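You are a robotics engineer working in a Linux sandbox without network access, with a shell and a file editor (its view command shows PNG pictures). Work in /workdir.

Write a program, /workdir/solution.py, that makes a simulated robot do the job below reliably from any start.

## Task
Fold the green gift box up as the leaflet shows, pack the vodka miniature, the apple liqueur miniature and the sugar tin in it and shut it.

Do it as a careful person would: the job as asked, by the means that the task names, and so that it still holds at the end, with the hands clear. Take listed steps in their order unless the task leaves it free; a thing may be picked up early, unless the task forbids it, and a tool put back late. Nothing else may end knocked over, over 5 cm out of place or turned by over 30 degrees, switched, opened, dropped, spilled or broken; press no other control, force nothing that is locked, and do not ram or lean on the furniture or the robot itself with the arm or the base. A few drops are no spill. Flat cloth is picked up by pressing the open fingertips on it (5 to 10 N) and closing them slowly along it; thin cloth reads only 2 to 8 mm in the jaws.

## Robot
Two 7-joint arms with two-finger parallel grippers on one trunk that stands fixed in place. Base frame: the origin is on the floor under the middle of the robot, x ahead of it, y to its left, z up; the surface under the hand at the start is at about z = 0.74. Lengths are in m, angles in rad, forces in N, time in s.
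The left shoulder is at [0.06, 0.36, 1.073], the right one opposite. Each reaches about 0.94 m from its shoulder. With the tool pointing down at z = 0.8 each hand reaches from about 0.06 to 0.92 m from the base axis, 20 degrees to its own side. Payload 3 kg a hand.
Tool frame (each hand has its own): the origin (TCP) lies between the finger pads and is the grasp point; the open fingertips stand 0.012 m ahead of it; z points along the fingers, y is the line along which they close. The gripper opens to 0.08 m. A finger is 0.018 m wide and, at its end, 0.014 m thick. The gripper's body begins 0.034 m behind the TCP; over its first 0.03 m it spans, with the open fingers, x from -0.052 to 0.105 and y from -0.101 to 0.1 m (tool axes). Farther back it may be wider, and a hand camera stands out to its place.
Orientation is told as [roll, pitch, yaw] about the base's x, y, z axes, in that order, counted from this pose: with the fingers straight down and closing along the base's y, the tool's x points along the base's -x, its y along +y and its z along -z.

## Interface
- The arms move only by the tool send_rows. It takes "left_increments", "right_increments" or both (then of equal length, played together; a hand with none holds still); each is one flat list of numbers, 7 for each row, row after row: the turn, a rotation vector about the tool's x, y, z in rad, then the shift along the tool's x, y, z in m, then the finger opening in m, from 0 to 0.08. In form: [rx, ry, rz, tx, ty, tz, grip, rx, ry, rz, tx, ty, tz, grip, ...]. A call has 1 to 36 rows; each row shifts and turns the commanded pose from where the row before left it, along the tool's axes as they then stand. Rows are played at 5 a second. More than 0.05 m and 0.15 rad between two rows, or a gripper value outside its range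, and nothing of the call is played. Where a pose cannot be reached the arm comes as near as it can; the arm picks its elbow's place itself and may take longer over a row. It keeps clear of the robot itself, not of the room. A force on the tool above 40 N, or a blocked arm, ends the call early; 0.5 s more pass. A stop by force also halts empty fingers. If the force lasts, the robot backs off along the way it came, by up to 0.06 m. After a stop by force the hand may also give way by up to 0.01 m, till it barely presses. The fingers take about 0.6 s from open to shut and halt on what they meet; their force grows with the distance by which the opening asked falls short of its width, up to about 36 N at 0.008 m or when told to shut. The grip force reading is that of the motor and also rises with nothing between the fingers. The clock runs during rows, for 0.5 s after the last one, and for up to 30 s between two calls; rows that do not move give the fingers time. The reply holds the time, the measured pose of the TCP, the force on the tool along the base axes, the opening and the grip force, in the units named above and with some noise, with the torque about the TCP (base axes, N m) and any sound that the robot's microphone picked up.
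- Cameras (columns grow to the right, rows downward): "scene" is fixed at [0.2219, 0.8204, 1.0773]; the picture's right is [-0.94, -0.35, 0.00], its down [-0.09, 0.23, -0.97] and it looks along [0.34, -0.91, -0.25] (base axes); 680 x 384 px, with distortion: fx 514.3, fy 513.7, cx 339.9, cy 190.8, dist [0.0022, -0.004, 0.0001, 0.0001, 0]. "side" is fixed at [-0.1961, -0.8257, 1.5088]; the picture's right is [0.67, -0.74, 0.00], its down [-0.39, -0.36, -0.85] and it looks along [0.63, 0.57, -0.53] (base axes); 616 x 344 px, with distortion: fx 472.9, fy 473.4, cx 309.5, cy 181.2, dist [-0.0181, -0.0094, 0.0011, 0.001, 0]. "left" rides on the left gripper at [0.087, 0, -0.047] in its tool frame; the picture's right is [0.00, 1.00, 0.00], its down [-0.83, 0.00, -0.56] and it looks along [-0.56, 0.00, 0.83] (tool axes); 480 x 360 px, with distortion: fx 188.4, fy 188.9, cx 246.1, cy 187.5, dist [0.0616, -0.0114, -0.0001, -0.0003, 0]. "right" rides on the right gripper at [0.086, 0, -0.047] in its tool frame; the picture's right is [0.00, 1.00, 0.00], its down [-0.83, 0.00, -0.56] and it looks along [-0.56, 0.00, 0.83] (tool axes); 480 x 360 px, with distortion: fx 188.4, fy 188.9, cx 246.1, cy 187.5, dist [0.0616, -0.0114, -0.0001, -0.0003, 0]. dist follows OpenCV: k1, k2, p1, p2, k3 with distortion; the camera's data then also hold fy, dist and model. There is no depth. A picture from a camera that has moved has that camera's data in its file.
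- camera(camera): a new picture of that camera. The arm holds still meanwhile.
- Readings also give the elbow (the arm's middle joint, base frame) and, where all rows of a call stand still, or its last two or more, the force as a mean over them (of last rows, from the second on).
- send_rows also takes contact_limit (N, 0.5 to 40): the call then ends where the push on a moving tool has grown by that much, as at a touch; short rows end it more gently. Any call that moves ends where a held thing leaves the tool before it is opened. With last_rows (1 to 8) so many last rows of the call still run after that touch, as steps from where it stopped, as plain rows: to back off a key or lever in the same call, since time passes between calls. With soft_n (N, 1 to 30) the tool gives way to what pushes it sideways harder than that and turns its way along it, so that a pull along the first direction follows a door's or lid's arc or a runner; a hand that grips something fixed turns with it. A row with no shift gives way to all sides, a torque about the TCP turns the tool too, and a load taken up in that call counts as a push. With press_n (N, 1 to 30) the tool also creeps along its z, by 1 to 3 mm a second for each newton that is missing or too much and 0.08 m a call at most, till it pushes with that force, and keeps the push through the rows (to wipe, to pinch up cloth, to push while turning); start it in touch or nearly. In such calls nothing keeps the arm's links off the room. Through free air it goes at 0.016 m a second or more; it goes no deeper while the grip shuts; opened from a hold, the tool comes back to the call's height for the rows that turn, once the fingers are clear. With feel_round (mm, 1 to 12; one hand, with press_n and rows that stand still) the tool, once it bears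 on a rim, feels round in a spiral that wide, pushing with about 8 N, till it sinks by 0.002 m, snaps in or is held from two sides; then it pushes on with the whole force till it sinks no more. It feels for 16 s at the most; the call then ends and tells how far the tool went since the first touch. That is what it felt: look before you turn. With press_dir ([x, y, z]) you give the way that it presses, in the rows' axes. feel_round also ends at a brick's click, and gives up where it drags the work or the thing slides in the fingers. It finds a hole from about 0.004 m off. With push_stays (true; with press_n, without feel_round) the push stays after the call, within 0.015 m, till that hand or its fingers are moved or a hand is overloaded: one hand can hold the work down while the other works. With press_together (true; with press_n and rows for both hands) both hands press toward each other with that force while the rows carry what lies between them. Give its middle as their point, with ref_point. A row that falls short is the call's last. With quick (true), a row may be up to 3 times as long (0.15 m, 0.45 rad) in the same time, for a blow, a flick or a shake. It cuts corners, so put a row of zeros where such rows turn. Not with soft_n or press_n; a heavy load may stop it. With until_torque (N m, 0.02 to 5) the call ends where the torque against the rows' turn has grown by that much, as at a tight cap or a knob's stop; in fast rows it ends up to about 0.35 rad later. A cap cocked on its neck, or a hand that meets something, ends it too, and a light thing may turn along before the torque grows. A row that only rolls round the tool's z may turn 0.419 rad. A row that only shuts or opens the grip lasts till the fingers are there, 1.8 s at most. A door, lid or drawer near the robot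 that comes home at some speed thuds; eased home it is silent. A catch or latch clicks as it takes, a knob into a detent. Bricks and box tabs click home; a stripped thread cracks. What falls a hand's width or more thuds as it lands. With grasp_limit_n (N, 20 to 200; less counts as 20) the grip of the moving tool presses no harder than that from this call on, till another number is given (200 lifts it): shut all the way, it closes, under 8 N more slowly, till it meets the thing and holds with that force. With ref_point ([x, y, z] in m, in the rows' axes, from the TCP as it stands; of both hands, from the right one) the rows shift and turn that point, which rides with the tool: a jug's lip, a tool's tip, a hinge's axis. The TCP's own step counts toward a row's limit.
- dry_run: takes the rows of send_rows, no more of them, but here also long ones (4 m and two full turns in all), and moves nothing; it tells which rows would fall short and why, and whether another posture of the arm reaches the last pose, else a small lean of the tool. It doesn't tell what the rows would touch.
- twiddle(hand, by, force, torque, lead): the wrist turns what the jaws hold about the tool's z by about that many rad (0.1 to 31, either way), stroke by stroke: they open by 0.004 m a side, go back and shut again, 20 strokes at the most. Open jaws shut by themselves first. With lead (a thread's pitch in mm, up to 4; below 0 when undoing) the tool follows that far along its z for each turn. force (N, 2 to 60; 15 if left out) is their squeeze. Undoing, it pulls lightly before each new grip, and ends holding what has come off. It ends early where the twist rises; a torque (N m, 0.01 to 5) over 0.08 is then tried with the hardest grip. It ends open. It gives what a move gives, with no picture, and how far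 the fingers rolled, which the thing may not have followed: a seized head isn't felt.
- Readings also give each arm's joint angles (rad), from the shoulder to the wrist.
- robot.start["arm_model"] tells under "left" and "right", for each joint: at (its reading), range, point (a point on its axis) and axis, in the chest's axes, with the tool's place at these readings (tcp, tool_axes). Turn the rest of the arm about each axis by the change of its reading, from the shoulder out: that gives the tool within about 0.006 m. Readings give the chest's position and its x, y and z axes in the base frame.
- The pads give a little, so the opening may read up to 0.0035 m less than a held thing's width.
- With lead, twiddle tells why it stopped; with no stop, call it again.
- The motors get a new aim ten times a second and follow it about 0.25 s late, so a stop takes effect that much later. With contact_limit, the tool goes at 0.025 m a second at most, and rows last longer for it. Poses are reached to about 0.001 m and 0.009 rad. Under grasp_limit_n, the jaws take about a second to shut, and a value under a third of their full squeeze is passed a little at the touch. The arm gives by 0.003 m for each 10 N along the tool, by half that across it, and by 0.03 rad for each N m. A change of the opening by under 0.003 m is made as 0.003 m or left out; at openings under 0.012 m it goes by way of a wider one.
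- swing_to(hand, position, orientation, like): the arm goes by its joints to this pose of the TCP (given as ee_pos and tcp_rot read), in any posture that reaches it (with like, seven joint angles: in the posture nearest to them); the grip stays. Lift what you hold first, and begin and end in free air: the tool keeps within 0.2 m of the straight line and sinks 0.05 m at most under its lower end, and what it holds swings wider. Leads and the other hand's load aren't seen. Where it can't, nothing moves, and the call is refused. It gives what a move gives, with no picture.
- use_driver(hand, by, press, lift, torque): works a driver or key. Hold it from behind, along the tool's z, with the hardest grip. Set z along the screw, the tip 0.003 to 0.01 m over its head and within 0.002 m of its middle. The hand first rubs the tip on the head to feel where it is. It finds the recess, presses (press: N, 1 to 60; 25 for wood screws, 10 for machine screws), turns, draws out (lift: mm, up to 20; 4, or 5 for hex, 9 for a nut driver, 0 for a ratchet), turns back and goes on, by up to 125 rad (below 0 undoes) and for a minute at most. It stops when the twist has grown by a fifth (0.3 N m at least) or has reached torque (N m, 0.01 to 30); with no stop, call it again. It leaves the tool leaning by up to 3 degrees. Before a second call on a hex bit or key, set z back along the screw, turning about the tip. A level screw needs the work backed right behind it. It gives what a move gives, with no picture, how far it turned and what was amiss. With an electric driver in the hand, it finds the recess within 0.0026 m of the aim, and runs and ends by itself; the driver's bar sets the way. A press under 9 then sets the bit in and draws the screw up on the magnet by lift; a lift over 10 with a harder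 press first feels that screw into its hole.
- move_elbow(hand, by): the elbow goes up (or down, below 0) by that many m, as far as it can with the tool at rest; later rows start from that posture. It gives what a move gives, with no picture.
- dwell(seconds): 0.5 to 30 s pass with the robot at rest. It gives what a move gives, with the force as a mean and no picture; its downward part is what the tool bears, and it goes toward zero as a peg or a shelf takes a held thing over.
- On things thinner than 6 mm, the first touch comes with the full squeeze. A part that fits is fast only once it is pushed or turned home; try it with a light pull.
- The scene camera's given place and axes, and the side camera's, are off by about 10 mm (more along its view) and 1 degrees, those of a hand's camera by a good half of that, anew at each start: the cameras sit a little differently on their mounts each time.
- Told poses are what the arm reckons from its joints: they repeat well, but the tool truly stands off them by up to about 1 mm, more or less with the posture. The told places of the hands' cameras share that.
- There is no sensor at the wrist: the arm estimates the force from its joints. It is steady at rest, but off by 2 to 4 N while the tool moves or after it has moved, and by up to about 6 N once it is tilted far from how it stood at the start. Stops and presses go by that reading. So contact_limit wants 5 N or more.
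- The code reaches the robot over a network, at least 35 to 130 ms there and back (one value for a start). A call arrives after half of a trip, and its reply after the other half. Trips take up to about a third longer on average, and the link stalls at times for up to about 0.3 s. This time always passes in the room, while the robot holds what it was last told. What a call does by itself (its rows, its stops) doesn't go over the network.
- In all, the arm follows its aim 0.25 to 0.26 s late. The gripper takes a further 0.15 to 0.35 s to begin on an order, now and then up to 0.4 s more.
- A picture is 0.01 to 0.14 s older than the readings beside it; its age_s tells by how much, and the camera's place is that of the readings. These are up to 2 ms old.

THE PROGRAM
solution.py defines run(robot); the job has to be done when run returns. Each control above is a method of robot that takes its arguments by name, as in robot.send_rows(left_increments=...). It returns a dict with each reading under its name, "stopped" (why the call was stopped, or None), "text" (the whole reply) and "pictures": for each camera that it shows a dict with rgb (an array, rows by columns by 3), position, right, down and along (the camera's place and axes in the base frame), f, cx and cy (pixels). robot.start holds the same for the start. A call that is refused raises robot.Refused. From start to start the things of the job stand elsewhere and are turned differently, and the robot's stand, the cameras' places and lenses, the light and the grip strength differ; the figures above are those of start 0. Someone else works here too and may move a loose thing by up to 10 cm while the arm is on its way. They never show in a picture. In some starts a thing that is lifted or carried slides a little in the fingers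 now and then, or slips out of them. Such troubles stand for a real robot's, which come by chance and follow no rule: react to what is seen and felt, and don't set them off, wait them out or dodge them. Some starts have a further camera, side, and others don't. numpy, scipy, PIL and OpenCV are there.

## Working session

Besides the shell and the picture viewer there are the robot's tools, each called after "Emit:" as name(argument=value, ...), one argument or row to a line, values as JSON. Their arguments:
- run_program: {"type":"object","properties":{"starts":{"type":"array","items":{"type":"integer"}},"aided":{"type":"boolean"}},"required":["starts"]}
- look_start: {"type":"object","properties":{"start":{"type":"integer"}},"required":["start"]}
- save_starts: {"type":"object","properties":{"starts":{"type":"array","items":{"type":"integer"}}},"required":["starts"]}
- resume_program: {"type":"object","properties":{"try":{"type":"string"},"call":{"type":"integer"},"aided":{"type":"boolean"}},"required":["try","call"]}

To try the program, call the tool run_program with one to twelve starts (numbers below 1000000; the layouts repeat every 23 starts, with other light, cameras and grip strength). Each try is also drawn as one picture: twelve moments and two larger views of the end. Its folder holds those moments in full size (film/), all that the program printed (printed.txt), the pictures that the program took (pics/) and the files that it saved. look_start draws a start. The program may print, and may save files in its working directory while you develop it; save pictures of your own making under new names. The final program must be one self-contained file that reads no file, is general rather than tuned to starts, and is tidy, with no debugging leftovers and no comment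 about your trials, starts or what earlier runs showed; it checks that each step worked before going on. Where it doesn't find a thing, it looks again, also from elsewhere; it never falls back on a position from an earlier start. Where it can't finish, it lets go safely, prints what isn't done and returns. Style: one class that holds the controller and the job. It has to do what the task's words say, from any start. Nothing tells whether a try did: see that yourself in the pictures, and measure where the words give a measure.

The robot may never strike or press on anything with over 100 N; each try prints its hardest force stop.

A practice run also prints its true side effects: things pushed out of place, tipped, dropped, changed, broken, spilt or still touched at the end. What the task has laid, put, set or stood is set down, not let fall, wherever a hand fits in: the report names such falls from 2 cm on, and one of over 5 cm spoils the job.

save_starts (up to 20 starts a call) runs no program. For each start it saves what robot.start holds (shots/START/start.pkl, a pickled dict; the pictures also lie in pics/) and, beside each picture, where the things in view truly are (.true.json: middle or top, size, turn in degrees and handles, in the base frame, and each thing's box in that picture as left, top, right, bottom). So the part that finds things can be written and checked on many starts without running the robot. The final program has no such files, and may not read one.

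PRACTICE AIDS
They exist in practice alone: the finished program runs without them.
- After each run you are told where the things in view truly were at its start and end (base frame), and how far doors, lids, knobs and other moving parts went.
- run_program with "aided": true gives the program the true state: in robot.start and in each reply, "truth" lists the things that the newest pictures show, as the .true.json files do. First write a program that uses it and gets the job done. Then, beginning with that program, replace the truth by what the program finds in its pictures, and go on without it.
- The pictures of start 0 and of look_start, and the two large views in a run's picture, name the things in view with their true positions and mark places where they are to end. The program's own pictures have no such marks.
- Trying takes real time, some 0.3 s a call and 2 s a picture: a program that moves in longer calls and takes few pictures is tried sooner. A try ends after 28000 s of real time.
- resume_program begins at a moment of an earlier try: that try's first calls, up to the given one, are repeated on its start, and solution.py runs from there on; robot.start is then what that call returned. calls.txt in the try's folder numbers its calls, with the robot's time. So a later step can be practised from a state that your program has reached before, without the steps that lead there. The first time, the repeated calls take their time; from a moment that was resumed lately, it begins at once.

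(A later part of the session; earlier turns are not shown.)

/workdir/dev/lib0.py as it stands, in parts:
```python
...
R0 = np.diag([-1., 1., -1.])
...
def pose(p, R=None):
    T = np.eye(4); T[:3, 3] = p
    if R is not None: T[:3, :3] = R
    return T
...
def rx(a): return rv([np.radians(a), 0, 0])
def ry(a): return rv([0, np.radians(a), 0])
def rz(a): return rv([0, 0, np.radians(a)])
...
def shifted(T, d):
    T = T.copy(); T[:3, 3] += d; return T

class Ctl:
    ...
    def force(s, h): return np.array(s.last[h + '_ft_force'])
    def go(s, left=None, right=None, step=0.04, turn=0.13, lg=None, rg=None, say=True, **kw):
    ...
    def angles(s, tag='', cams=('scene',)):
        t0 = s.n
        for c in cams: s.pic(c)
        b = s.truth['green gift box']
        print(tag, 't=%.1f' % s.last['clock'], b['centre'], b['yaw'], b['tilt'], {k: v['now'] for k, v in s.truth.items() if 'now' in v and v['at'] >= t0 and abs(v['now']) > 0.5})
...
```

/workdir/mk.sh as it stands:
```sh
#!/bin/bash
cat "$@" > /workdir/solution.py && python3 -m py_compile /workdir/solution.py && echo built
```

```bash
cd /workdir
cat > dev/e6.py <<'E'
def run(robot):
    c = Ctl(robot)
    B = pose([0.4517, 0.030, 0.74], rz(-81.3))
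    def P(x, y, z, R, pt=(0, 0, 12)):
        return B @ pose(np.array([x, y, z]) / 1e3 - R @ (np.array(pt) / 1e3), R)
    Rb = rz(180) @ R0
    X = 85; c.grip['right'] = 0.04
    def hand(th, r=50, off=-1.5, w=40, lean=55):
        t = np.radians(th)
        return P(X, -61.6 - r * np.cos(t) + off * np.sin(t), 1.5 + r * np.sin(t) + off * np.cos(t), rx(lean) @ Rb, (0, w / 2, 12))
    c.go(right=[hand(a) for a in np.linspace(73, 20, 8)], say=0)
    c.angles(f"back")
    c.r.dwell(seconds=20); c.angles('wait')
    # hold at 116 for a while
    c.go(right=[hand(a) for a in np.linspace(20, 118, 14)], say=0)
    c.angles(f"held {c.force('left')} {c.force('right')}")
    c.r.dwell(seconds=30); c.angles(f"held {c.force('left')} {c.force('right')}")
    c.go(right=[hand(a) for a in np.linspace(118, 20, 14)], say=0)
    c.angles(f"back")
    for i in range(3):
        c.go(right=[hand(a) for a in np.linspace(20, 118, 10)] + [hand(a) for a in np.linspace(118, 20, 10)], say=0)
        c.angles(f"again")
    c.go(right=[hand(a) for a in np.linspace(20, 132, 14)], say=0)
    c.angles(f"held {c.force('left')} {c.force('right')}")
    c.go(right=[hand(a) for a in np.linspace(132, 20, 14)], say=0)
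    c.angles(f"back")
E
./mk.sh dev/lib0.py dev/e6.py; tail -8 runs/019_start13/calls.txt
```

```text
built
41 53.3 s send_rows
42 53.3 s camera
43 73.9 s dwell
44 74.0 s camera
45 94.5 s dwell
46 94.6 s camera
47 115.2 s dwell
48 115.2 s camera
```

Emit:
resume_program(
  try="019_start13",
  call=42,
  aided=true,
)

```text
start 13: the program ran to its end; ended at 135 s after 20 calls; force stops 0; side effects: gift box is still touched; gift box front is still touched; gift box left side is still touched; picture: runs/020_start13/film.png
truly, at the start (base frame, m): green gift box middle [0.52, 0.038, 0.741], turned -85.0 degrees; vodka miniature middle [0.398, -0.221, 0.75], turned 159.0 degrees; green gift box inside top [0.524, 0.039, 0.743], turned -85.0 degrees; apple liqueur miniature middle [0.674, -0.24, 0.75], turned 70.0 degrees; sugar tin middle [0.62, 0.308, 0.749], turned 48.0 degrees; green gift box left back ear middle [0.6, 0.174, 0.741], turned to 0.0 degrees (shut 90.0, open 0.0); green gift box left outer wall middle [0.508, 0.173, 0.741], turned to 0.0 degrees (shut 90.0, open 0.0); green gift box left wall top middle [0.504, 0.207, 0.741], turned to 0.0 degrees (shut 90.0, open 0.0); green gift box left inner wall middle [0.501, 0.241, 0.741], turned to 0.0 degrees (shut 90.0, open 0.0); green gift box left lid wing middle [0.694, 0.17, 0.741], turned to 0.0 degrees (shut 90.0, open 0.0); green gift box back wall middle [0.613, 0.047, 0.741], turned to -0.0 degrees (shut 90.0, open 0.0); green gift box lid middle [0.704, 0.055, 0.741], turned to -0.0 degrees (shut 90.0, open 0.0); green gift box left front ear middle [0.417, 0.157, 0.741], turned to -0.0 degrees (shut 90.0, open 0.0); green gift box right inner wall middle [0.539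, -0.165, 0.741], turned to 0.0 degrees (shut 90.0, open 0.0); green gift box right wall top middle [0.536, -0.131, 0.741], turned to 0.0 degrees (shut 90.0, open 0.0); green gift box front wall middle [0.428, 0.03, 0.741], turned to 0.0 degrees (shut 90.0, open 0.0)
truly, at the end (base frame, m): green gift box middle [0.452, 0.029, 0.741], turned -81.0 degrees; green gift box inside top [0.456, 0.03, 0.743], turned -81.0 degrees; apple liqueur miniature middle [0.674, -0.24, 0.75], turned 70.0 degrees; sugar tin middle [0.62, 0.308, 0.749], turned 48.0 degrees; green gift box right front ear middle [0.398, -0.109, 0.768], turned to 0.0 degrees (shut 90.0, open 0.0); green gift box left outer wall middle [0.43, 0.163, 0.742], turned to 0.0 degrees (shut 90.0, open 0.0); green gift box front wall middle [0.377, 0.017, 0.769], turned to 62.3 degrees (shut 90.0, open 0.0); green gift box left front ear middle [0.357, 0.143, 0.768], turned to 0.0 degrees (shut 90.0, open 0.0); green gift box back wall middle [0.544, 0.045, 0.742], turned to -0.0 degrees (shut 90.0, open 0.0); green gift box left back ear middle [0.522, 0.17, 0.742], turned to 0.4 degrees (shut 90.0, open 0.0); green gift box left wall top middle [0.424, 0.197, 0.742], turned to -0.0 degrees (shut 90.0, open 0.0); green gift box right outer wall middle [0.474, -0.104, 0.741], turned to 0.0 degrees (shut 90.0, open 0.0); green gift box right wall top middle [0.48, -0.138, 0.742], turned to 0.0 degrees (shut 90.0, open 0.0); green gift box left inner wall middle [0.419, 0.231, 0.742], turned to -0.0 degrees (shut 90.0, open 0.0); green gift box right inner wall middle [0.485, -0.172, 0.742], turned to -0.0 degrees (shut 90.0, open 0.0); green gift box lid middle [0.634, 0.059, 0.742], turned to -0.0 degrees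 (shut 90.0, open 0.0)
truly, parts that move: green gift box left back ear turns from 90 (shut) to 0 (open) degrees: 0 at the start, 0 to 0.4 on the way, 0.4 at the end; green gift box left outer wall turns from 90 (shut) to 0 (open) degrees: 0 at the start, 0 to 0.4 on the way, 0 at the end; green gift box left wall top turns from 90 (shut) to 0 (open) degrees: 0 at the start, 0 to 0 on the way, -0 at the end; green gift box left inner wall turns from 90 (shut) to 0 (open) degrees: 0 at the start, 0 to 0 on the way, -0 at the end; green gift box left lid wing turns from 90 (shut) to 0 (open) degrees: 0 at the start, 0 to 0 on the way, 0 at the end; green gift box back wall turns from 90 (shut) to 0 (open) degrees: -0 at the start, -0 to 0.2 on the way, -0 at the end; green gift box lid turns from 90 (shut) to 0 (open) degrees: -0 at the start, -0 to -0 on the way, -0 at the end; green gift box left front ear turns from 90 (shut) to 0 (open) degrees: -0 at the start, -0 to -0 on the way, 0 at the end
back t=55.5 [0.452, 0.029, 0.741] -81.0 0 {'front wall': 57.8}
wait t=55.5 [0.452, 0.029, 0.741] -81.0 0 {'front wall': 57.8}
held [ 2.8 -0.1 15.8] [-4.4  3.   1.8] t=79.6 [0.452, 0.029, 0.741] -81.0 0 {'front wall': 116.6}
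held [ 2.8 -0.1 15.8] [-4.4  3.   1.8] t=79.6 [0.452, 0.029, 0.741] -81.0 0 {'front wall': 116.7}
back t=113.7 [0.452, 0.029, 0.741] -81.0 0 {'front wall': 58.4}
again t=118.3 [0.452, 0.029, 0.741] -81.0 0 {'front wall': 57.9}
again t=123.0 [0.452, 0.029, 0.741] -81.0 0 {'front wall': 58.1}
again t=127.6 [0.452, 0.029, 0.741] -81.0 0 {'front wall': 58.0}
held [ 2.7 -0.8 15.1] [-5.   3.   2.2] t=131.1 [0.452, 0.029, 0.741] -81.0 0 {'front wall': 130.6}
back t=134.5 [0.452, 0.029, 0.741] -81.0 0 {'front wall': 62.3}
```

```bash
cd /workdir && ls . dev runs && cat dev/lib0.py && cat dev/tools.py && cat mk.sh
```

```text
.:
__pycache__
dev
mk.sh
pics
runs
shots
solution.py
start0
v

dev:
e1.py
e2.py
e3.py
e4.py
e5.py
e6.py
lib0.py
tools.py

runs:
003_start22
004_start22
005_start22
006_start22
007_start22
008_start22
009_start22
010_start22
011_start22
012_start22
013_start22
014_start22
015_start22
016_start13
017_start13
018_start13
019_start13
020_start13
import time, pickle
import numpy as np
import cv2
from scipy.spatial.transform import Rotation as Rot
np.set_printoptions(precision=4, suppress=True, linewidth=200)
R0 = np.diag([-1., 1., -1.])
HANDS = ('left', 'right')
def rot_of(rpy): return Rot.from_euler('xyz', rpy).as_matrix() @ R0
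def rpy_of(R): return Rot.from_matrix(R @ R0).as_euler('xyz')
def pose(p, R=None):
    T = np.eye(4); T[:3, 3] = p
    if R is not None: T[:3, :3] = R
    return T
def rv(v): return Rot.from_rotvec(v).as_matrix()
def rx(a): return rv([np.radians(a), 0, 0])
def ry(a): return rv([0, np.radians(a), 0])
def rz(a): return rv([0, 0, np.radians(a)])
def logR(R): return Rot.from_matrix(R).as_rotvec()
def lerp(A, B, s):
    return pose(A[:3, 3] + s * (B[:3, 3] - A[:3, 3]), A[:3, :3] @ rv(s * logR(A[:3, :3].T @ B[:3, :3])))
def shifted(T, d):
    T = T.copy(); T[:3, 3] += d; return T

class Ctl:
    def __init__(s, robot):
        s.r = robot; s.last = robot.start; s.truth = {}; s.n = 0
        s.cmd = {h: s.meas(h) for h in HANDS}
        s.grip = {h: min(0.08, max(0., s.last[h + '_grip_width'])) for h in HANDS}
        for h in HANDS:
            if s.grip[h] < 0.002: s.grip[h] = 0.
        s.note(robot.start); s.t0 = time.time(); s.n = 0
    def note(s, rep):
        s.last = {**s.last, **rep}
        t = rep.get('truth')
        if t:
            if isinstance(t, dict): t = t.get('things', t)
            for x in t: s.truth[x['name'].replace('green gift box ', '')] = dict(x, at=s.n)
    def meas(s, h): return pose(s.last[h + '_ee_pos'], rot_of(s.last[h + '_tcp_rot']))
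    def force(s, h): return np.array(s.last[h + '_ft_force'])
    def go(s, left=None, right=None, step=0.04, turn=0.13, lg=None, rg=None, say=True, **kw):
        way = {'left': left, 'right': right}; g = {'left': lg, 'right': rg}
        for h in HANDS:
            if g[h] is not None:
                s.grip[h] = g[h] if np.isscalar(g[h]) else g[h][-1]
                if way[h] is None: way[h] = [s.cmd[h]]
        way = {h: ([w] if isinstance(w, np.ndarray) else list(w)) for h, w in way.items() if w is not None}
        n = max(len(w) for w in way.values())
        for h in way: way[h] = [s.cmd[h]] + way[h] + [way[h][-1]] * (n - len(way[h]))
        seq = {h: [] for h in way}; gs = {h: [] for h in way}
        for i in range(n):
            k = 1
            for h, w in way.items():
                k = max(k, int(np.ceil(np.linalg.norm(w[i + 1][:3, 3] - w[i][:3, 3]) / step - 1e-6)), int(np.ceil(np.linalg.norm(logR(w[i][:3, :3].T @ w[i + 1][:3, :3])) / turn - 1e-6)))
            for h, w in way.items():
                seq[h] += [lerp(w[i], w[i + 1], (j + 1) / k) for j in range(k)]
                gs[h] += [s.grip[h] if g[h] is None or np.isscalar(g[h]) else g[h][min(i, len(g[h]) - 1)]] * k
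        m = len(next(iter(seq.values())))
        for a in range(0, m, 36):
            args = {}
            for h in seq:
                rows = []; P = s.cmd[h]
                for T, gg in zip(seq[h][a:a + 36], gs[h][a:a + 36]):
                    rows += list(logR(P[:3, :3].T @ T[:3, :3])) + list(P[:3, :3].T @ (T[:3, 3] - P[:3, 3])) + [gg]
                    P = T
                args[h + '_increments'] = [float(v) for v in rows]; s.cmd[h] = P
            t = time.time()
            s.note(s.r.send_rows(**args, **kw)); s.n += 1
            if say:
                msg = f"#{s.n} t={s.last['clock']} real={time.time()-t:.1f} rows={len(rows)//7}"
                for h in seq:
                    M = s.meas(h); msg += f" | {h[0]} err={np.round((M[:3,3]-s.cmd[h][:3,3])*1e3,1)} a={np.degrees(np.linalg.norm(logR(M[:3,:3].T@s.cmd[h][:3,:3]))):.1f} F={s.force(h)} w={s.last[h+'_grip_width']}"
                print(msg, (s.last['stopped'] or '')[:60])
            if s.last['stopped'] and 'passed' in s.last['stopped']:
                print(s.last['stopped']); s.angles('STOP'); raise SystemExit('force')
            for h in seq:
                if not s.last['stopped'] and 'press_n' not in kw and np.linalg.norm(s.meas(h)[:3,3]-s.cmd[h][:3,3])>0.02:
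                    print(s.last['text']); raise SystemExit('short')
            if s.last['stopped'] or 'press_n' in kw or 'soft_n' in kw:
                for h in seq: s.cmd[h] = s.meas(h)
                if s.last['stopped']: return s.last
        return s.last
    def pic(s, cam):
        s.note(s.r.camera(camera=cam)); s.n += 1
        return s.last['pictures'][cam]
    def angles(s, tag='', cams=('scene',)):
        t0 = s.n
        for c in cams: s.pic(c)
        b = s.truth['green gift box']
        print(tag, 't=%.1f' % s.last['clock'], b['centre'], b['yaw'], b['tilt'], {k: v['now'] for k, v in s.truth.items() if 'now' in v and v['at'] >= t0 and abs(v['now']) > 0.5})
    def boxframe(s):
        b = s.truth['green gift box']; c = np.array(b['centre']); yaw = b['yaw']
        num = []
        for k, off in (('tuck flap', 90), ('lid', 90), ('back wall', 90), ('left inner wall', 180), ('right inner wall', 0), ('left wall top', 180), ('right wall top', 0)):
            if k in s.truth and 'pivot' in s.truth[k]:
                v = np.array(s.truth[k]['pivot']) - c
                d = (np.degrees(np.arctan2(v[1], v[0])) - off - yaw + 180) % 360 - 180
                if abs(d) < 1 and np.linalg.norm(v) > 0.1: num.append(d)
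        if num: yaw += np.mean(num)
        return pose([c[0], c[1], 0.74], rz(yaw))
import cv2,numpy as np,glob,sys
def project(p,P):
    d=np.asarray(P,float)-p['position']
    z=d@p['along']; x=d@p['right']/z; y=d@p['down']/z
    k1,k2,p1,p2,k3=p['dist']; r2=x*x+y*y; f=1+k1*r2+k2*r2*r2+k3*r2**3
    u=p['cx']+p['f']*(x*f+2*p1*x*y+p2*(r2+2*x*x)); v=p['cy']+p['fy']*(y*f+p1*(r2+2*y*y)+2*p2*x*y)
    bad=(z<=0.01)|(r2>3.5)
    return np.where(bad,-99,u),np.where(bad,-99,v)
def mont(files,out,cols=3,w=None,labels=True):
    ims=[cv2.imread(f) if isinstance(f,str) else f for f in files]
    w=w or 1800//cols
    ims=[cv2.resize(i,(w,int(i.shape[0]*w/i.shape[1])),interpolation=cv2.INTER_CUBIC) for i in ims]
    h=max(i.shape[0] for i in ims)
    ims=[np.pad(i,((0,h-i.shape[0]),(0,0),(0,0))) for i in ims]
    if labels:
        for i,f in zip(ims,files):
            if isinstance(f,str): cv2.putText(i,f.split('/')[-1][:-4],(5,18),0,0.55,(0,0,255),2)
    while len(ims)%cols: ims.append(ims[0]*0)
    cv2.imwrite(out,np.vstack([np.hstack(ims[i:i+cols]) for i in range(0,len(ims),cols)]))
if __name__=='__main__':
    # usage: tools.py run glob cols [width] [from] [to]
    run=sorted(glob.glob('/workdir/runs/*'))[-1] if sys.argv[1]=='last' else glob.glob('/workdir/runs/'+sys.argv[1]+'*')[0]
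    fs=sorted(sum([glob.glob(run+'/'+g) for g in sys.argv[2].split(',')],[]))
    a=int(sys.argv[5]) if len(sys.argv)>5 else 0; b=int(sys.argv[6]) if len(sys.argv)>6 else None
    print(run,len(fs))
    mont(fs[a:b],'/workdir/v/m.png',int(sys.argv[3]),int(sys.argv[4]) if len(sys.argv)>4 else None)
#!/bin/bash
cat "$@" > /workdir/solution.py && python3 -m py_compile /workdir/solution.py && echo built
```

```bash
cd /workdir && cat dev/e5.py dev/e6.py; cat shots/13/pics/*scene.true.json | head -c 5000
```

```text
def run(robot):
    c = Ctl(robot)
    c.angles('a'); B = c.boxframe()
    def P(x, y, z, R, pt=(0, 0, 12)):
        return B @ pose(np.array([x, y, z]) / 1e3 - R @ (np.array(pt) / 1e3), R)
    RL = rx(-15) @ rz(-90) @ R0
    Rb = rz(180) @ R0    # tool x = box +x, tool y = box -y (outer finger is +y)
    X = 85
    c.go(left=shifted(c.cmd['left'], [-0.025, 0, 0]), step=0.004)
    c.go(left=shifted(c.cmd['left'], [0, 0, 0.012]), say=0)
    c.angles('dragged'); B = c.boxframe()
    c.go(left=P(-55, 0, 8, RL), say=0)
    c.go(left=[c.cmd['left']] * 8, press_n=16, push_stays=True)
    def hand(lean, th, r, off, w=40):
        t = np.radians(th)
        return P(X, -61.6 - r * np.cos(t) + off * np.sin(t), 1.5 + r * np.sin(t) + off * np.cos(t), rx(lean) @ Rb, (0, w / 2, 12))
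    c.go(right=hand(55, 0, 85, 40), say=0)
    c.go(right=[hand(55, 0, 85, -14), hand(55, 0, 51, -14)], step=0.02)
    def under(th):
        t = np.radians(th)
        return P(X, -61.6 - 62.7 * np.cos(t), 62.7 * np.sin(t), rx(55) @ Rb, (0, 20, -2))
    for a0, a1 in ((-3, 10), (10, 20), (20, 35)):
        c.go(right=[under(a) for a in np.linspace(a0, a1, 4)[1:]] + [under(a1)] * 2)
        c.angles(f"{a1} {c.force('left')} {c.last['right_torque']}")
    for a in (20, 10, 0):
        c.go(right=under(a), step=0.01, say=0)
        c.angles(f"back {a} {c.force('left')} {c.force('right')}")
    c.go(right=[under(a) for a in range(0, 36, 5)], say=0)
def run(robot):
    c = Ctl(robot)
    B = pose([0.4517, 0.030, 0.74], rz(-81.3))
    def P(x, y, z, R, pt=(0, 0, 12)):
        return B @ pose(np.array([x, y, z]) / 1e3 - R @ (np.array(pt) / 1e3), R)
    Rb = rz(180) @ R0
    X = 85; c.grip['right'] = 0.04
    def hand(th, r=50, off=-1.5, w=40, lean=55):
        t = np.radians(th)
        return P(X, -61.6 - r * np.cos(t) + off * np.sin(t), 1.5 + r * np.sin(t) + off * np.cos(t), rx(lean) @ Rb, (0, w / 2, 12))
    c.go(right=[hand(a) for a in np.linspace(73, 20, 8)], say=0)
    c.angles(f"back")
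    c.r.dwell(seconds=20); c.angles('wait')
    # hold at 116 for a while
    c.go(right=[hand(a) for a in np.linspace(20, 118, 14)], say=0)
    c.angles(f"held {c.force('left')} {c.force('right')}")
    c.r.dwell(seconds=30); c.angles(f"held {c.force('left')} {c.force('right')}")
    c.go(right=[hand(a) for a in np.linspace(118, 20, 14)], say=0)
    c.angles(f"back")
    for i in range(3):
        c.go(right=[hand(a) for a in np.linspace(20, 118, 10)] + [hand(a) for a in np.linspace(118, 20, 10)], say=0)
        c.angles(f"again")
    c.go(right=[hand(a) for a in np.linspace(20, 132, 14)], say=0)
    c.angles(f"held {c.force('left')} {c.force('right')}")
    c.go(right=[hand(a) for a in np.linspace(132, 20, 14)], say=0)
    c.angles(f"back")
{"time_s": 0.0, "things": [{"name": "green gift box", "centre": [0.52, 0.038, 0.741], "size": [0.206, 0.123, 0.003], "yaw": -85.0, "tilt": 0, "foot_top_z": [0.74, 0.743], "box": [342, 205, 422, 266]}, {"name": "vodka miniature", "centre": [0.398, -0.221, 0.75], "size": [0.042, 0.096, 0.02], "yaw": 159.0, "tilt": 0, "foot_top_z": [0.74, 0.76], "box": [415, 159, 440, 184]}, {"name": "green gift box inside", "top": [0.524, 0.039, 0.743], "size": [0.162, 0.096], "yaw": -85.0}, {"name": "apple liqueur miniature", "centre": [0.674, -0.24, 0.75], "size": [0.042, 0.096, 0.02], "yaw": 70.0, "tilt": 0, "foot_top_z": [0.74, 0.76], "box": [288, 156, 330, 173]}, {"name": "sugar tin", "centre": [0.62, 0.308, 0.749], "size": [0.047, 0.047, 0.019], "yaw": 48.0, "tilt": 0, "foot_top_z": [0.74, 0.759], "box": [291, 312, 325, 346]}, {"name": "green gift box left back ear", "centre": [0.6, 0.174, 0.741], "handles": [[0.594, 0.195, 0.741]], "moves": "turns", "axis": [1.0, 0.09, 0.0], "pivot": [0.604, 0.146, 0.741], "now": 0.0, "shut_open": [90.0, 0.0],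 "box": [311, 265, 348, 288]}, {"name": "green gift box left outer wall", "centre": [0.508, 0.173, 0.741], "moves": "turns", "axis": [1.0, 0.09, 0.0], "pivot": [0.51, 0.141, 0.741], "now": 0.0, "shut_open": [90.0, 0.0], "box": [347, 263, 431, 290]}, {"name": "green gift box left wall top", "centre": [0.504, 0.207, 0.741], "moves": "turns", "axis": [1.0, 0.09, 0.0], "pivot": [0.505, 0.204, 0.741], "now": 0.0, "shut_open": [90.0, 0.0], "box": [352, 287, 428, 293]}, {"name": "green gift box left inner wall", "centre": [0.501, 0.241, 0.741], "handles": [[0.499, 0.265, 0.741]], "moves": "turns", "axis": [1.0, 0.09, 0.0], "pivot": [0.504, 0.211, 0.741], "now": 0.0, "shut_open": [90.0, 0.0], "box": [352, 290, 435, 321]}, {"name": "green gift box left lid wing", "centre": [0.694, 0.17, 0.741], "handles": [[0.705, 0.194, 0.741]], "moves": "turns", "axis": [1.0, 0.09, 0.0], "pivot": [0.694, 0.147, 0.741], "now": 0.0, "shut_open": [90.0, 0.0], "box": [242, 262, 308, 286]}, {"name": "green gift box back wall", "centre": [0.613, 0.047, 0.741], "moves": "turns", "axis": [0.09, -1.0, 0.0], "pivot": [0.581, 0.044, 0.741], "now": -0.0, "shut_open": [90.0, 0.0], "box": [309, 206, 348, 266]}, {"name": "green gift box lid", "centre": [0.704, 0.055, 0.741], "moves": "turns", "axis": [0.09, -1.0, 0.0], "pivot": [0.644, 0.05, 0.741], "now": -0.0, "shut_open": [90.0, 0.0], "box": [237, 209, 311, 266]}, {"name": "green gift box left front ear", "centre": [0.417, 0.157, 0.741], "handles": [[0.419, 0.179, 0.741]], "moves": "turns", "axis": [1.0, 0.09, 0.0], "pivot": [0.417, 0.129, 0.741], "now": -0.0, "shut_open": [90.0, 0.0], "box": [423, 261, 462, 285]}, {"name": "green gift box right inner wall", "centre": [0.539, -0.165, 0.741], "handles": [[0.541, -0.188, 0.741]], "moves": "turns", "axis": [-1.0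, -0.09, 0.0], "pivot": [0.536, -0.134, 0.741], "now": 0.0, "shut_open": [90.0, 0.0], "box": [342, 176, 396, 190]}, {"name": "green gift box right wall top", "centre": [0.536, -0.131, 0.741], "moves": "turns", "axis": [-1.0, -0.09, 0.0], "pivot": [0.535, -0.127, 0.741], "now": 0.0, "shut_open": [90.0, 0.0], "box": [342, 189, 397, 192]}, {"name": "green gift box front wall", "centre": [0.428, 0.03, 0.741], "moves": "turns", "axis": [-0.09, 1.0, 0.0], "pivot": [0.459, 0.033, 0.741], "now": 0.0, "shut_open": [90.0, 0.0], "box": [403, 205, 459, 263]}]}
```

View /workdir/start0/pics/000_scene.png

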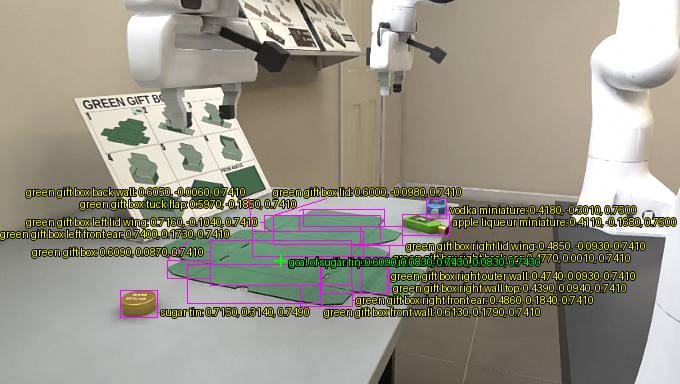

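```bash
cd /workdir && ls v runs/020_start13 runs/020_start13/film runs/019_start13/film; python3 -c "
import pickle,pprint
s=pickle.load(open('shots/13/start.pkl','rb'))
pprint.pprint(s['arm_model']); print(s['text'])
"
```

```text
runs/019_start13/film:
00_0s.png
01_13s.png
02_25s.png
03_38s.png
04_40s.png
05_44s.png
06_47s.png
07_51s.png
08_74s.png
09_95s.png
10_115s.png
11_115s.png

runs/020_start13:
calls.txt
film
film.png
pics
printed.txt
solution.py

runs/020_start13/film:
00_33s.png
01_47s.png
02_53s.png
03_56s.png
04_76s.png
05_80s.png
06_110s.png
07_114s.png
08_118s.png
09_128s.png
10_131s.png
11_135s.png

v:
leaf.png
m.png
mont0.png
mont1.png
s0_left.png
s0_right.png
s0_scene.png
s0_side.png
top.png
{'left': {'at': [0.20019, 0.12898, 0.10297, 2.14082, -0.0178, 0.87232, 0.31433],
          'axis': [[0.0, 0.0, -1.0],
                   [0.1988, 0.98, 0.0],
                   [-0.126, 0.0256, -0.9917],
                   [0.2976, 0.9546, -0.0132],
                   [-0.7286, 0.2361, 0.6429],
                   [0.3085, 0.9512, 0.0004],
                   [-0.0002, -0.0003, 1.0]],
          'point': [[0.06, 0.36, 0.0],
                    [0.06, 0.36, 0.0],
                    [0.0998, 0.3519, 0.3134],
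                    [0.1779, 0.3274, 0.3028],
                    [0.5086, 0.2218, 0.1191],
                    [0.5086, 0.2218, 0.1191],
                    [0.5923, 0.1947, 0.0121]],
          'range': [[-2.86234, 2.86234],
                    [-1.72788, 1.72788],
                    [-2.86234, 2.86234],
                    [0.10472, 3.03687],
                    [-2.86234, 2.86234],
                    [-0.57596, 3.12414],
                    [-3.64774, 2.07694]],
          'slides': [False, False, False, False, False, False, False],
          'tcp': [0.5923, 0.1947, -0.0879],
          'tool_axes': [[-1.0, -0.0007, -0.0002],
                        [-0.0007, 1.0, 0.0003],
                        [0.0002, 0.0003, -1.0]]},
 'right': {'at': [0.10734,
                  -0.29775,
                  0.13544,
                  2.45847,
                  0.04782,
                  0.97843,
                  0.20979],
           'axis': [[0.0, 0.0, 1.0],
                    [-0.1072, 0.9942, 0.0],
                    [-0.2917, -0.0314, 0.956],
                    [-0.2345, 0.9713, -0.0396],
                    [0.8116, 0.1732, -0.558],
                    [-0.2087, 0.978, 0.0],
                    [0.0004, 0.0001, -1.0]],
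           'point': [[0.06, -0.36, 0.0],
                     [0.06, -0.36, 0.0],
                     [-0.0322, -0.3699, 0.3021],
                     [0.0443, -0.3505, 0.3261],
                     [0.4001, -0.2705, 0.1802],
                     [0.4001, -0.2705, 0.1802],
                     [0.4862, -0.2521, 0.0732]],
           'range': [[-2.86234, 2.86234],
                     [-1.72788, 1.72788],
                     [-2.86234, 2.86234],
                     [0.10472, 3.03687],
                     [-2.86234, 2.86234],
                     [-0.57596, 3.12414],
                     [-3.64774, 2.07694]],
           'slides': [False, False, False, False, False, False, False],
           'tcp': [0.4863, -0.2521, -0.0268],
           'tool_axes': [[-1.0, -0.0004, -0.0004],
                         [-0.0004, 1.0, 0.0001],
                         [0.0004, 0.0001, -1.0]]}}
clock: 0.0
left_ee_pos: [0.5921, 0.195, 0.9852]
left_tcp_rot: [0.0, 0.0, 0.002]
left_ft_force: [0.0, 0.0, 0.0]
left_torque: [0.0, 0.0, 0.0]
left_grip_width: 0.08
left_gripper_force: 0.1
left_joint angles: [0.201, 0.129, 0.103, 2.142, -0.017, 0.873, 0.314]
left_elbow: [0.1779, 0.328, 1.3759]
right_ee_pos: [0.4863, -0.2518, 1.0461]
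right_tcp_rot: [0.0, 0.0, 0.0]
right_ft_force: [0.0, 0.0, 0.0]
right_torque: [0.0, 0.0, 0.0]
right_grip_width: 0.08
right_gripper_force: 0.0
right_joint angles: [0.108, -0.298, 0.136, 2.459, 0.047, 0.979, 0.209]
right_elbow: [0.0439, -0.35, 1.399]
chest position: [-0.0, 0.0001, 1.0729]
chest axes: [[1.0, 0.0005, 0.0], [-0.0005, 1.0, 0.0], [0.0, 0.0, 1.0]]
```

View /workdir/v/leaf.png

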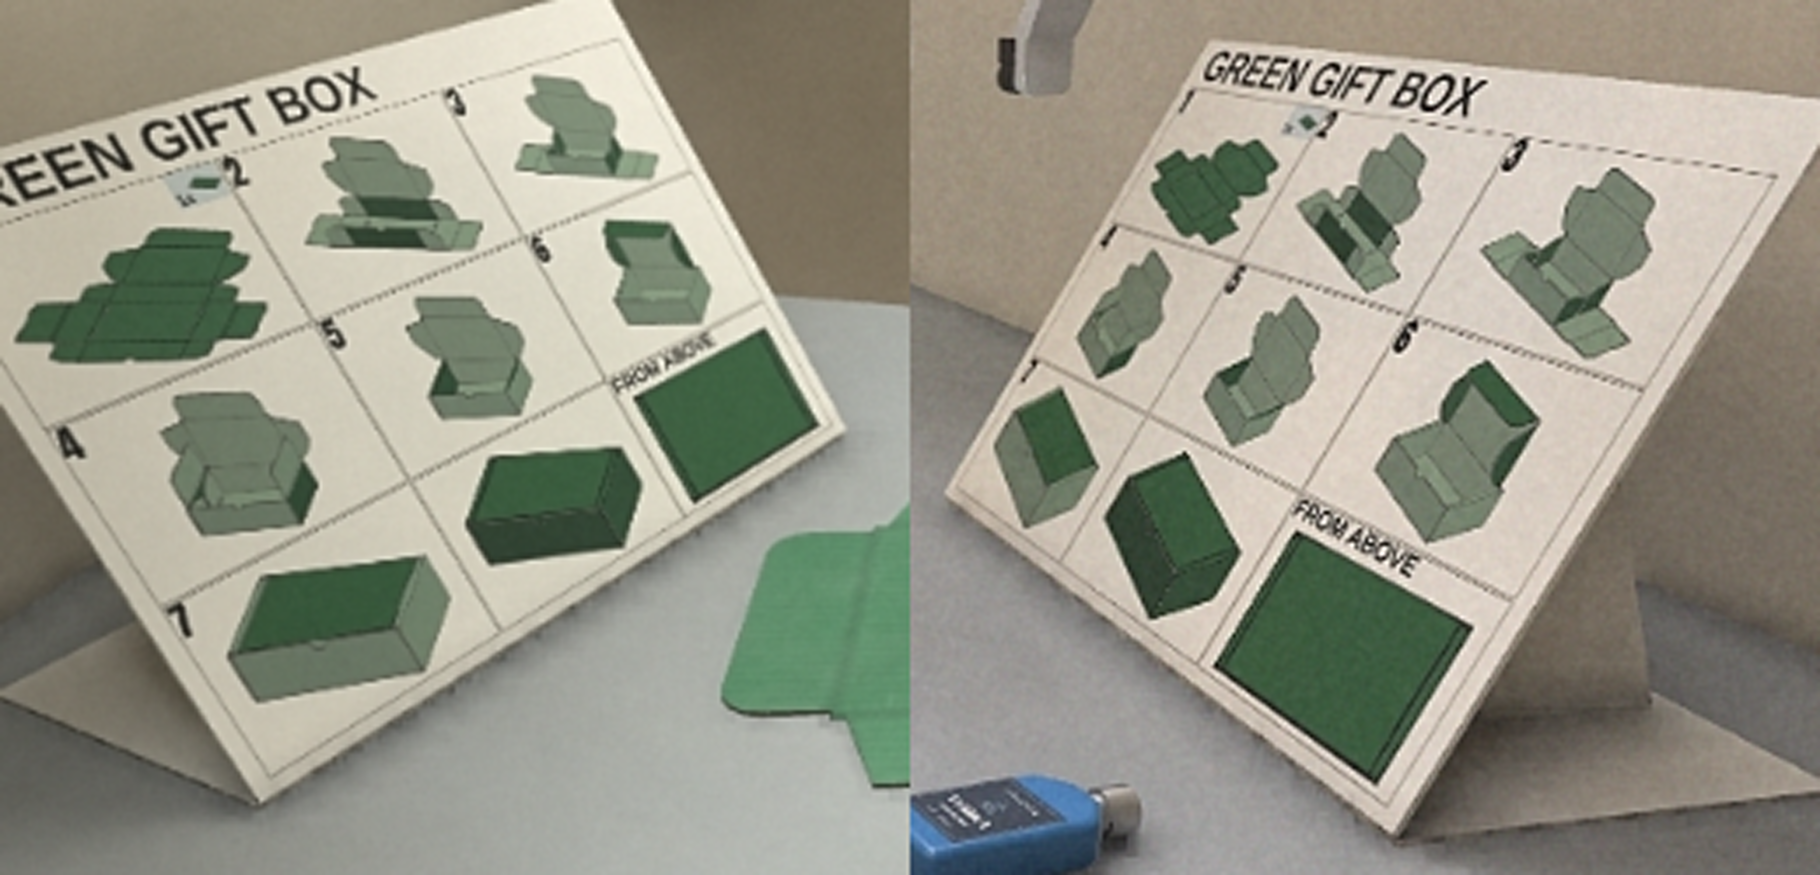

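View /workdir/runs/020_start13/film.png

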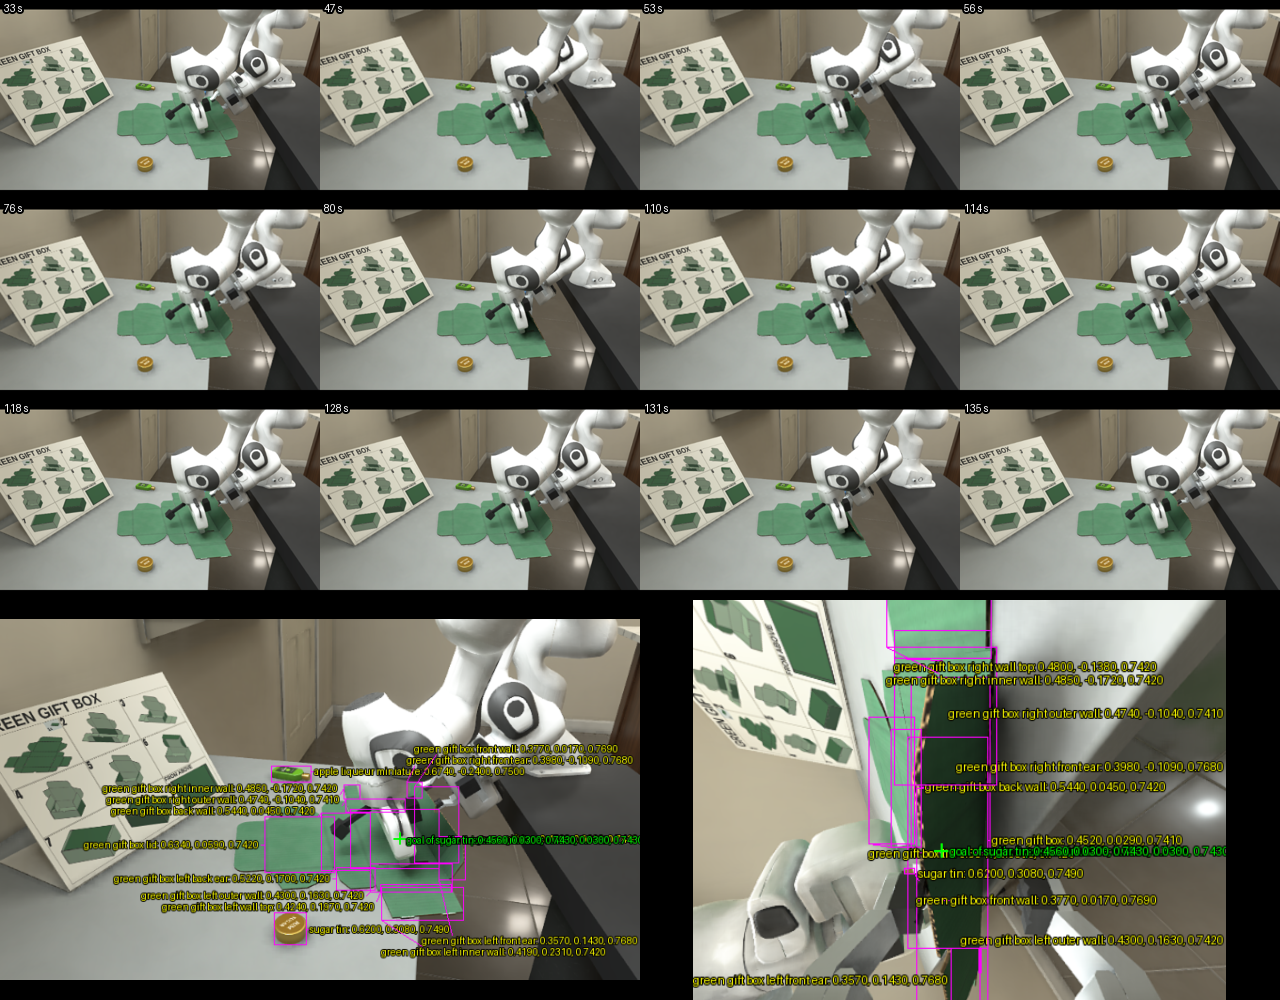

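```bash
cd /workdir && cat runs/020_start13/printed.txt | cut -c1-260; tail -5 runs/020_start13/calls.txt | cut -c1-200; cat runs/019_start13/printed.txt | cut -c1-260 | tail -30
```

```text
back t=55.5 [0.452, 0.029, 0.741] -81.0 0 {'front wall': 57.8}
wait t=55.5 [0.452, 0.029, 0.741] -81.0 0 {'front wall': 57.8}
held [ 2.8 -0.1 15.8] [-4.4  3.   1.8] t=79.6 [0.452, 0.029, 0.741] -81.0 0 {'front wall': 116.6}
held [ 2.8 -0.1 15.8] [-4.4  3.   1.8] t=79.6 [0.452, 0.029, 0.741] -81.0 0 {'front wall': 116.7}
back t=113.7 [0.452, 0.029, 0.741] -81.0 0 {'front wall': 58.4}
again t=118.3 [0.452, 0.029, 0.741] -81.0 0 {'front wall': 57.9}
again t=123.0 [0.452, 0.029, 0.741] -81.0 0 {'front wall': 58.1}
again t=127.6 [0.452, 0.029, 0.741] -81.0 0 {'front wall': 58.0}
held [ 2.7 -0.8 15.1] [-5.   3.   2.2] t=131.1 [0.452, 0.029, 0.741] -81.0 0 {'front wall': 130.6}
back t=134.5 [0.452, 0.029, 0.741] -81.0 0 {'front wall': 62.3}
58 127.7 s camera
59 131.1 s send_rows
60 131.1 s camera
61 134.5 s send_rows
62 134.6 s camera
60 [ 3.4 -1.2 14.8] [-4.7  1.8 -6.9] t=38.0 [0.453, 0.029, 0.742] -80.0 0 {'front wall': 57.5}
back t=39.8 [0.452, 0.03, 0.741] -81.0 0 {'front wall': 26.3}
90 [ 3.8 -0.8 14.8] [-5.2  0.3 -2.2] t=42.5 [0.452, 0.029, 0.741] -81.0 0 {'front wall': 88.0}
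back t=44.3 [0.452, 0.029, 0.741] -81.0 0 {'front wall': 45.8}
105 [ 3.8 -0.2 15. ] [-4.2  2.5  2.2] t=46.9 [0.452, 0.029, 0.741] -81.0 0 {'front wall': 103.1}
back t=48.8 [0.452, 0.029, 0.741] -81.0 0 {'front wall': 60.2}
118 [ 3.6 -0.6 15.2] [-3.7 -2.2  2.8] t=51.4 [0.452, 0.029, 0.741] -81.0 0 {'front wall': 116.0}
back t=53.3 [0.452, 0.029, 0.741] -81.0 0 {'front wall': 72.3}
wait t=53.3 [0.452, 0.03, 0.741] -81.0 0 {'front wall': 72.5}
wait t=53.3 [0.452, 0.03, 0.741] -81.0 0 {'front wall': 72.5}
wait t=53.3 [0.452, 0.03, 0.741] -81.0 0 {'front wall': 72.5}
```

```bash
cd /workdir && cat > dev/e7.py <<'EOF'
def run(robot):
    c = Ctl(robot)
    B = pose([0.4517, 0.030, 0.74], rz(-81.3))
    def P(x, y, z, R, pt=(0, 0, 12)):
        return B @ pose(np.array([x, y, z]) / 1e3 - R @ (np.array(pt) / 1e3), R)
    RD = rz(90) @ R0
    c.grip['right'] = 0.04
    c.go(right=shifted(c.cmd['right'], B[:3, :3] @ [0, -0.03, 0.02]), say=0)
    c.go(right=shifted(c.cmd['right'], [0, -0.1, 0.15]), left=shifted(c.cmd['left'], [0, 0, 0.10]), say=0)
    c.go(left=P(-150, 30, 120, RD), right=P(160, -120, 130, ry(20) @ RD), lg=0.08, rg=0.0, say=0)
    c.go(left=P(-150, 30, 6, RD), say=0)
    c.go(left=[c.cmd['left']] * 8, press_n=18, push_stays=True)
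    c.angles('hold')
    def hand(th, r=50, off=-1.5):
        t = np.radians(th)
        return P(50, -61.6 - r * np.cos(t) + off * np.sin(t), 1.5 + r * np.sin(t) + off * np.cos(t), ry(20) @ RD, (-9, 14, 12))
    c.go(right=[P(70, -135, 110, ry(20) @ RD), P(70, -135, 45, ry(20) @ RD), hand(45)], say=0)
    for a in (140, 150, 160, 168, 174):
        c.go(right=[hand(t) for t in np.linspace(45, a, 12)] + [hand(a)] * 2, say=0)
        c.angles(f"held {a} {c.force('left')} {c.force('right')}")
        c.go(right=[hand(t) for t in np.linspace(a, 45, 12)], say=0)
        c.angles("back")
EOF
./mk.sh dev/lib0.py dev/e7.py
```

```text
built
```

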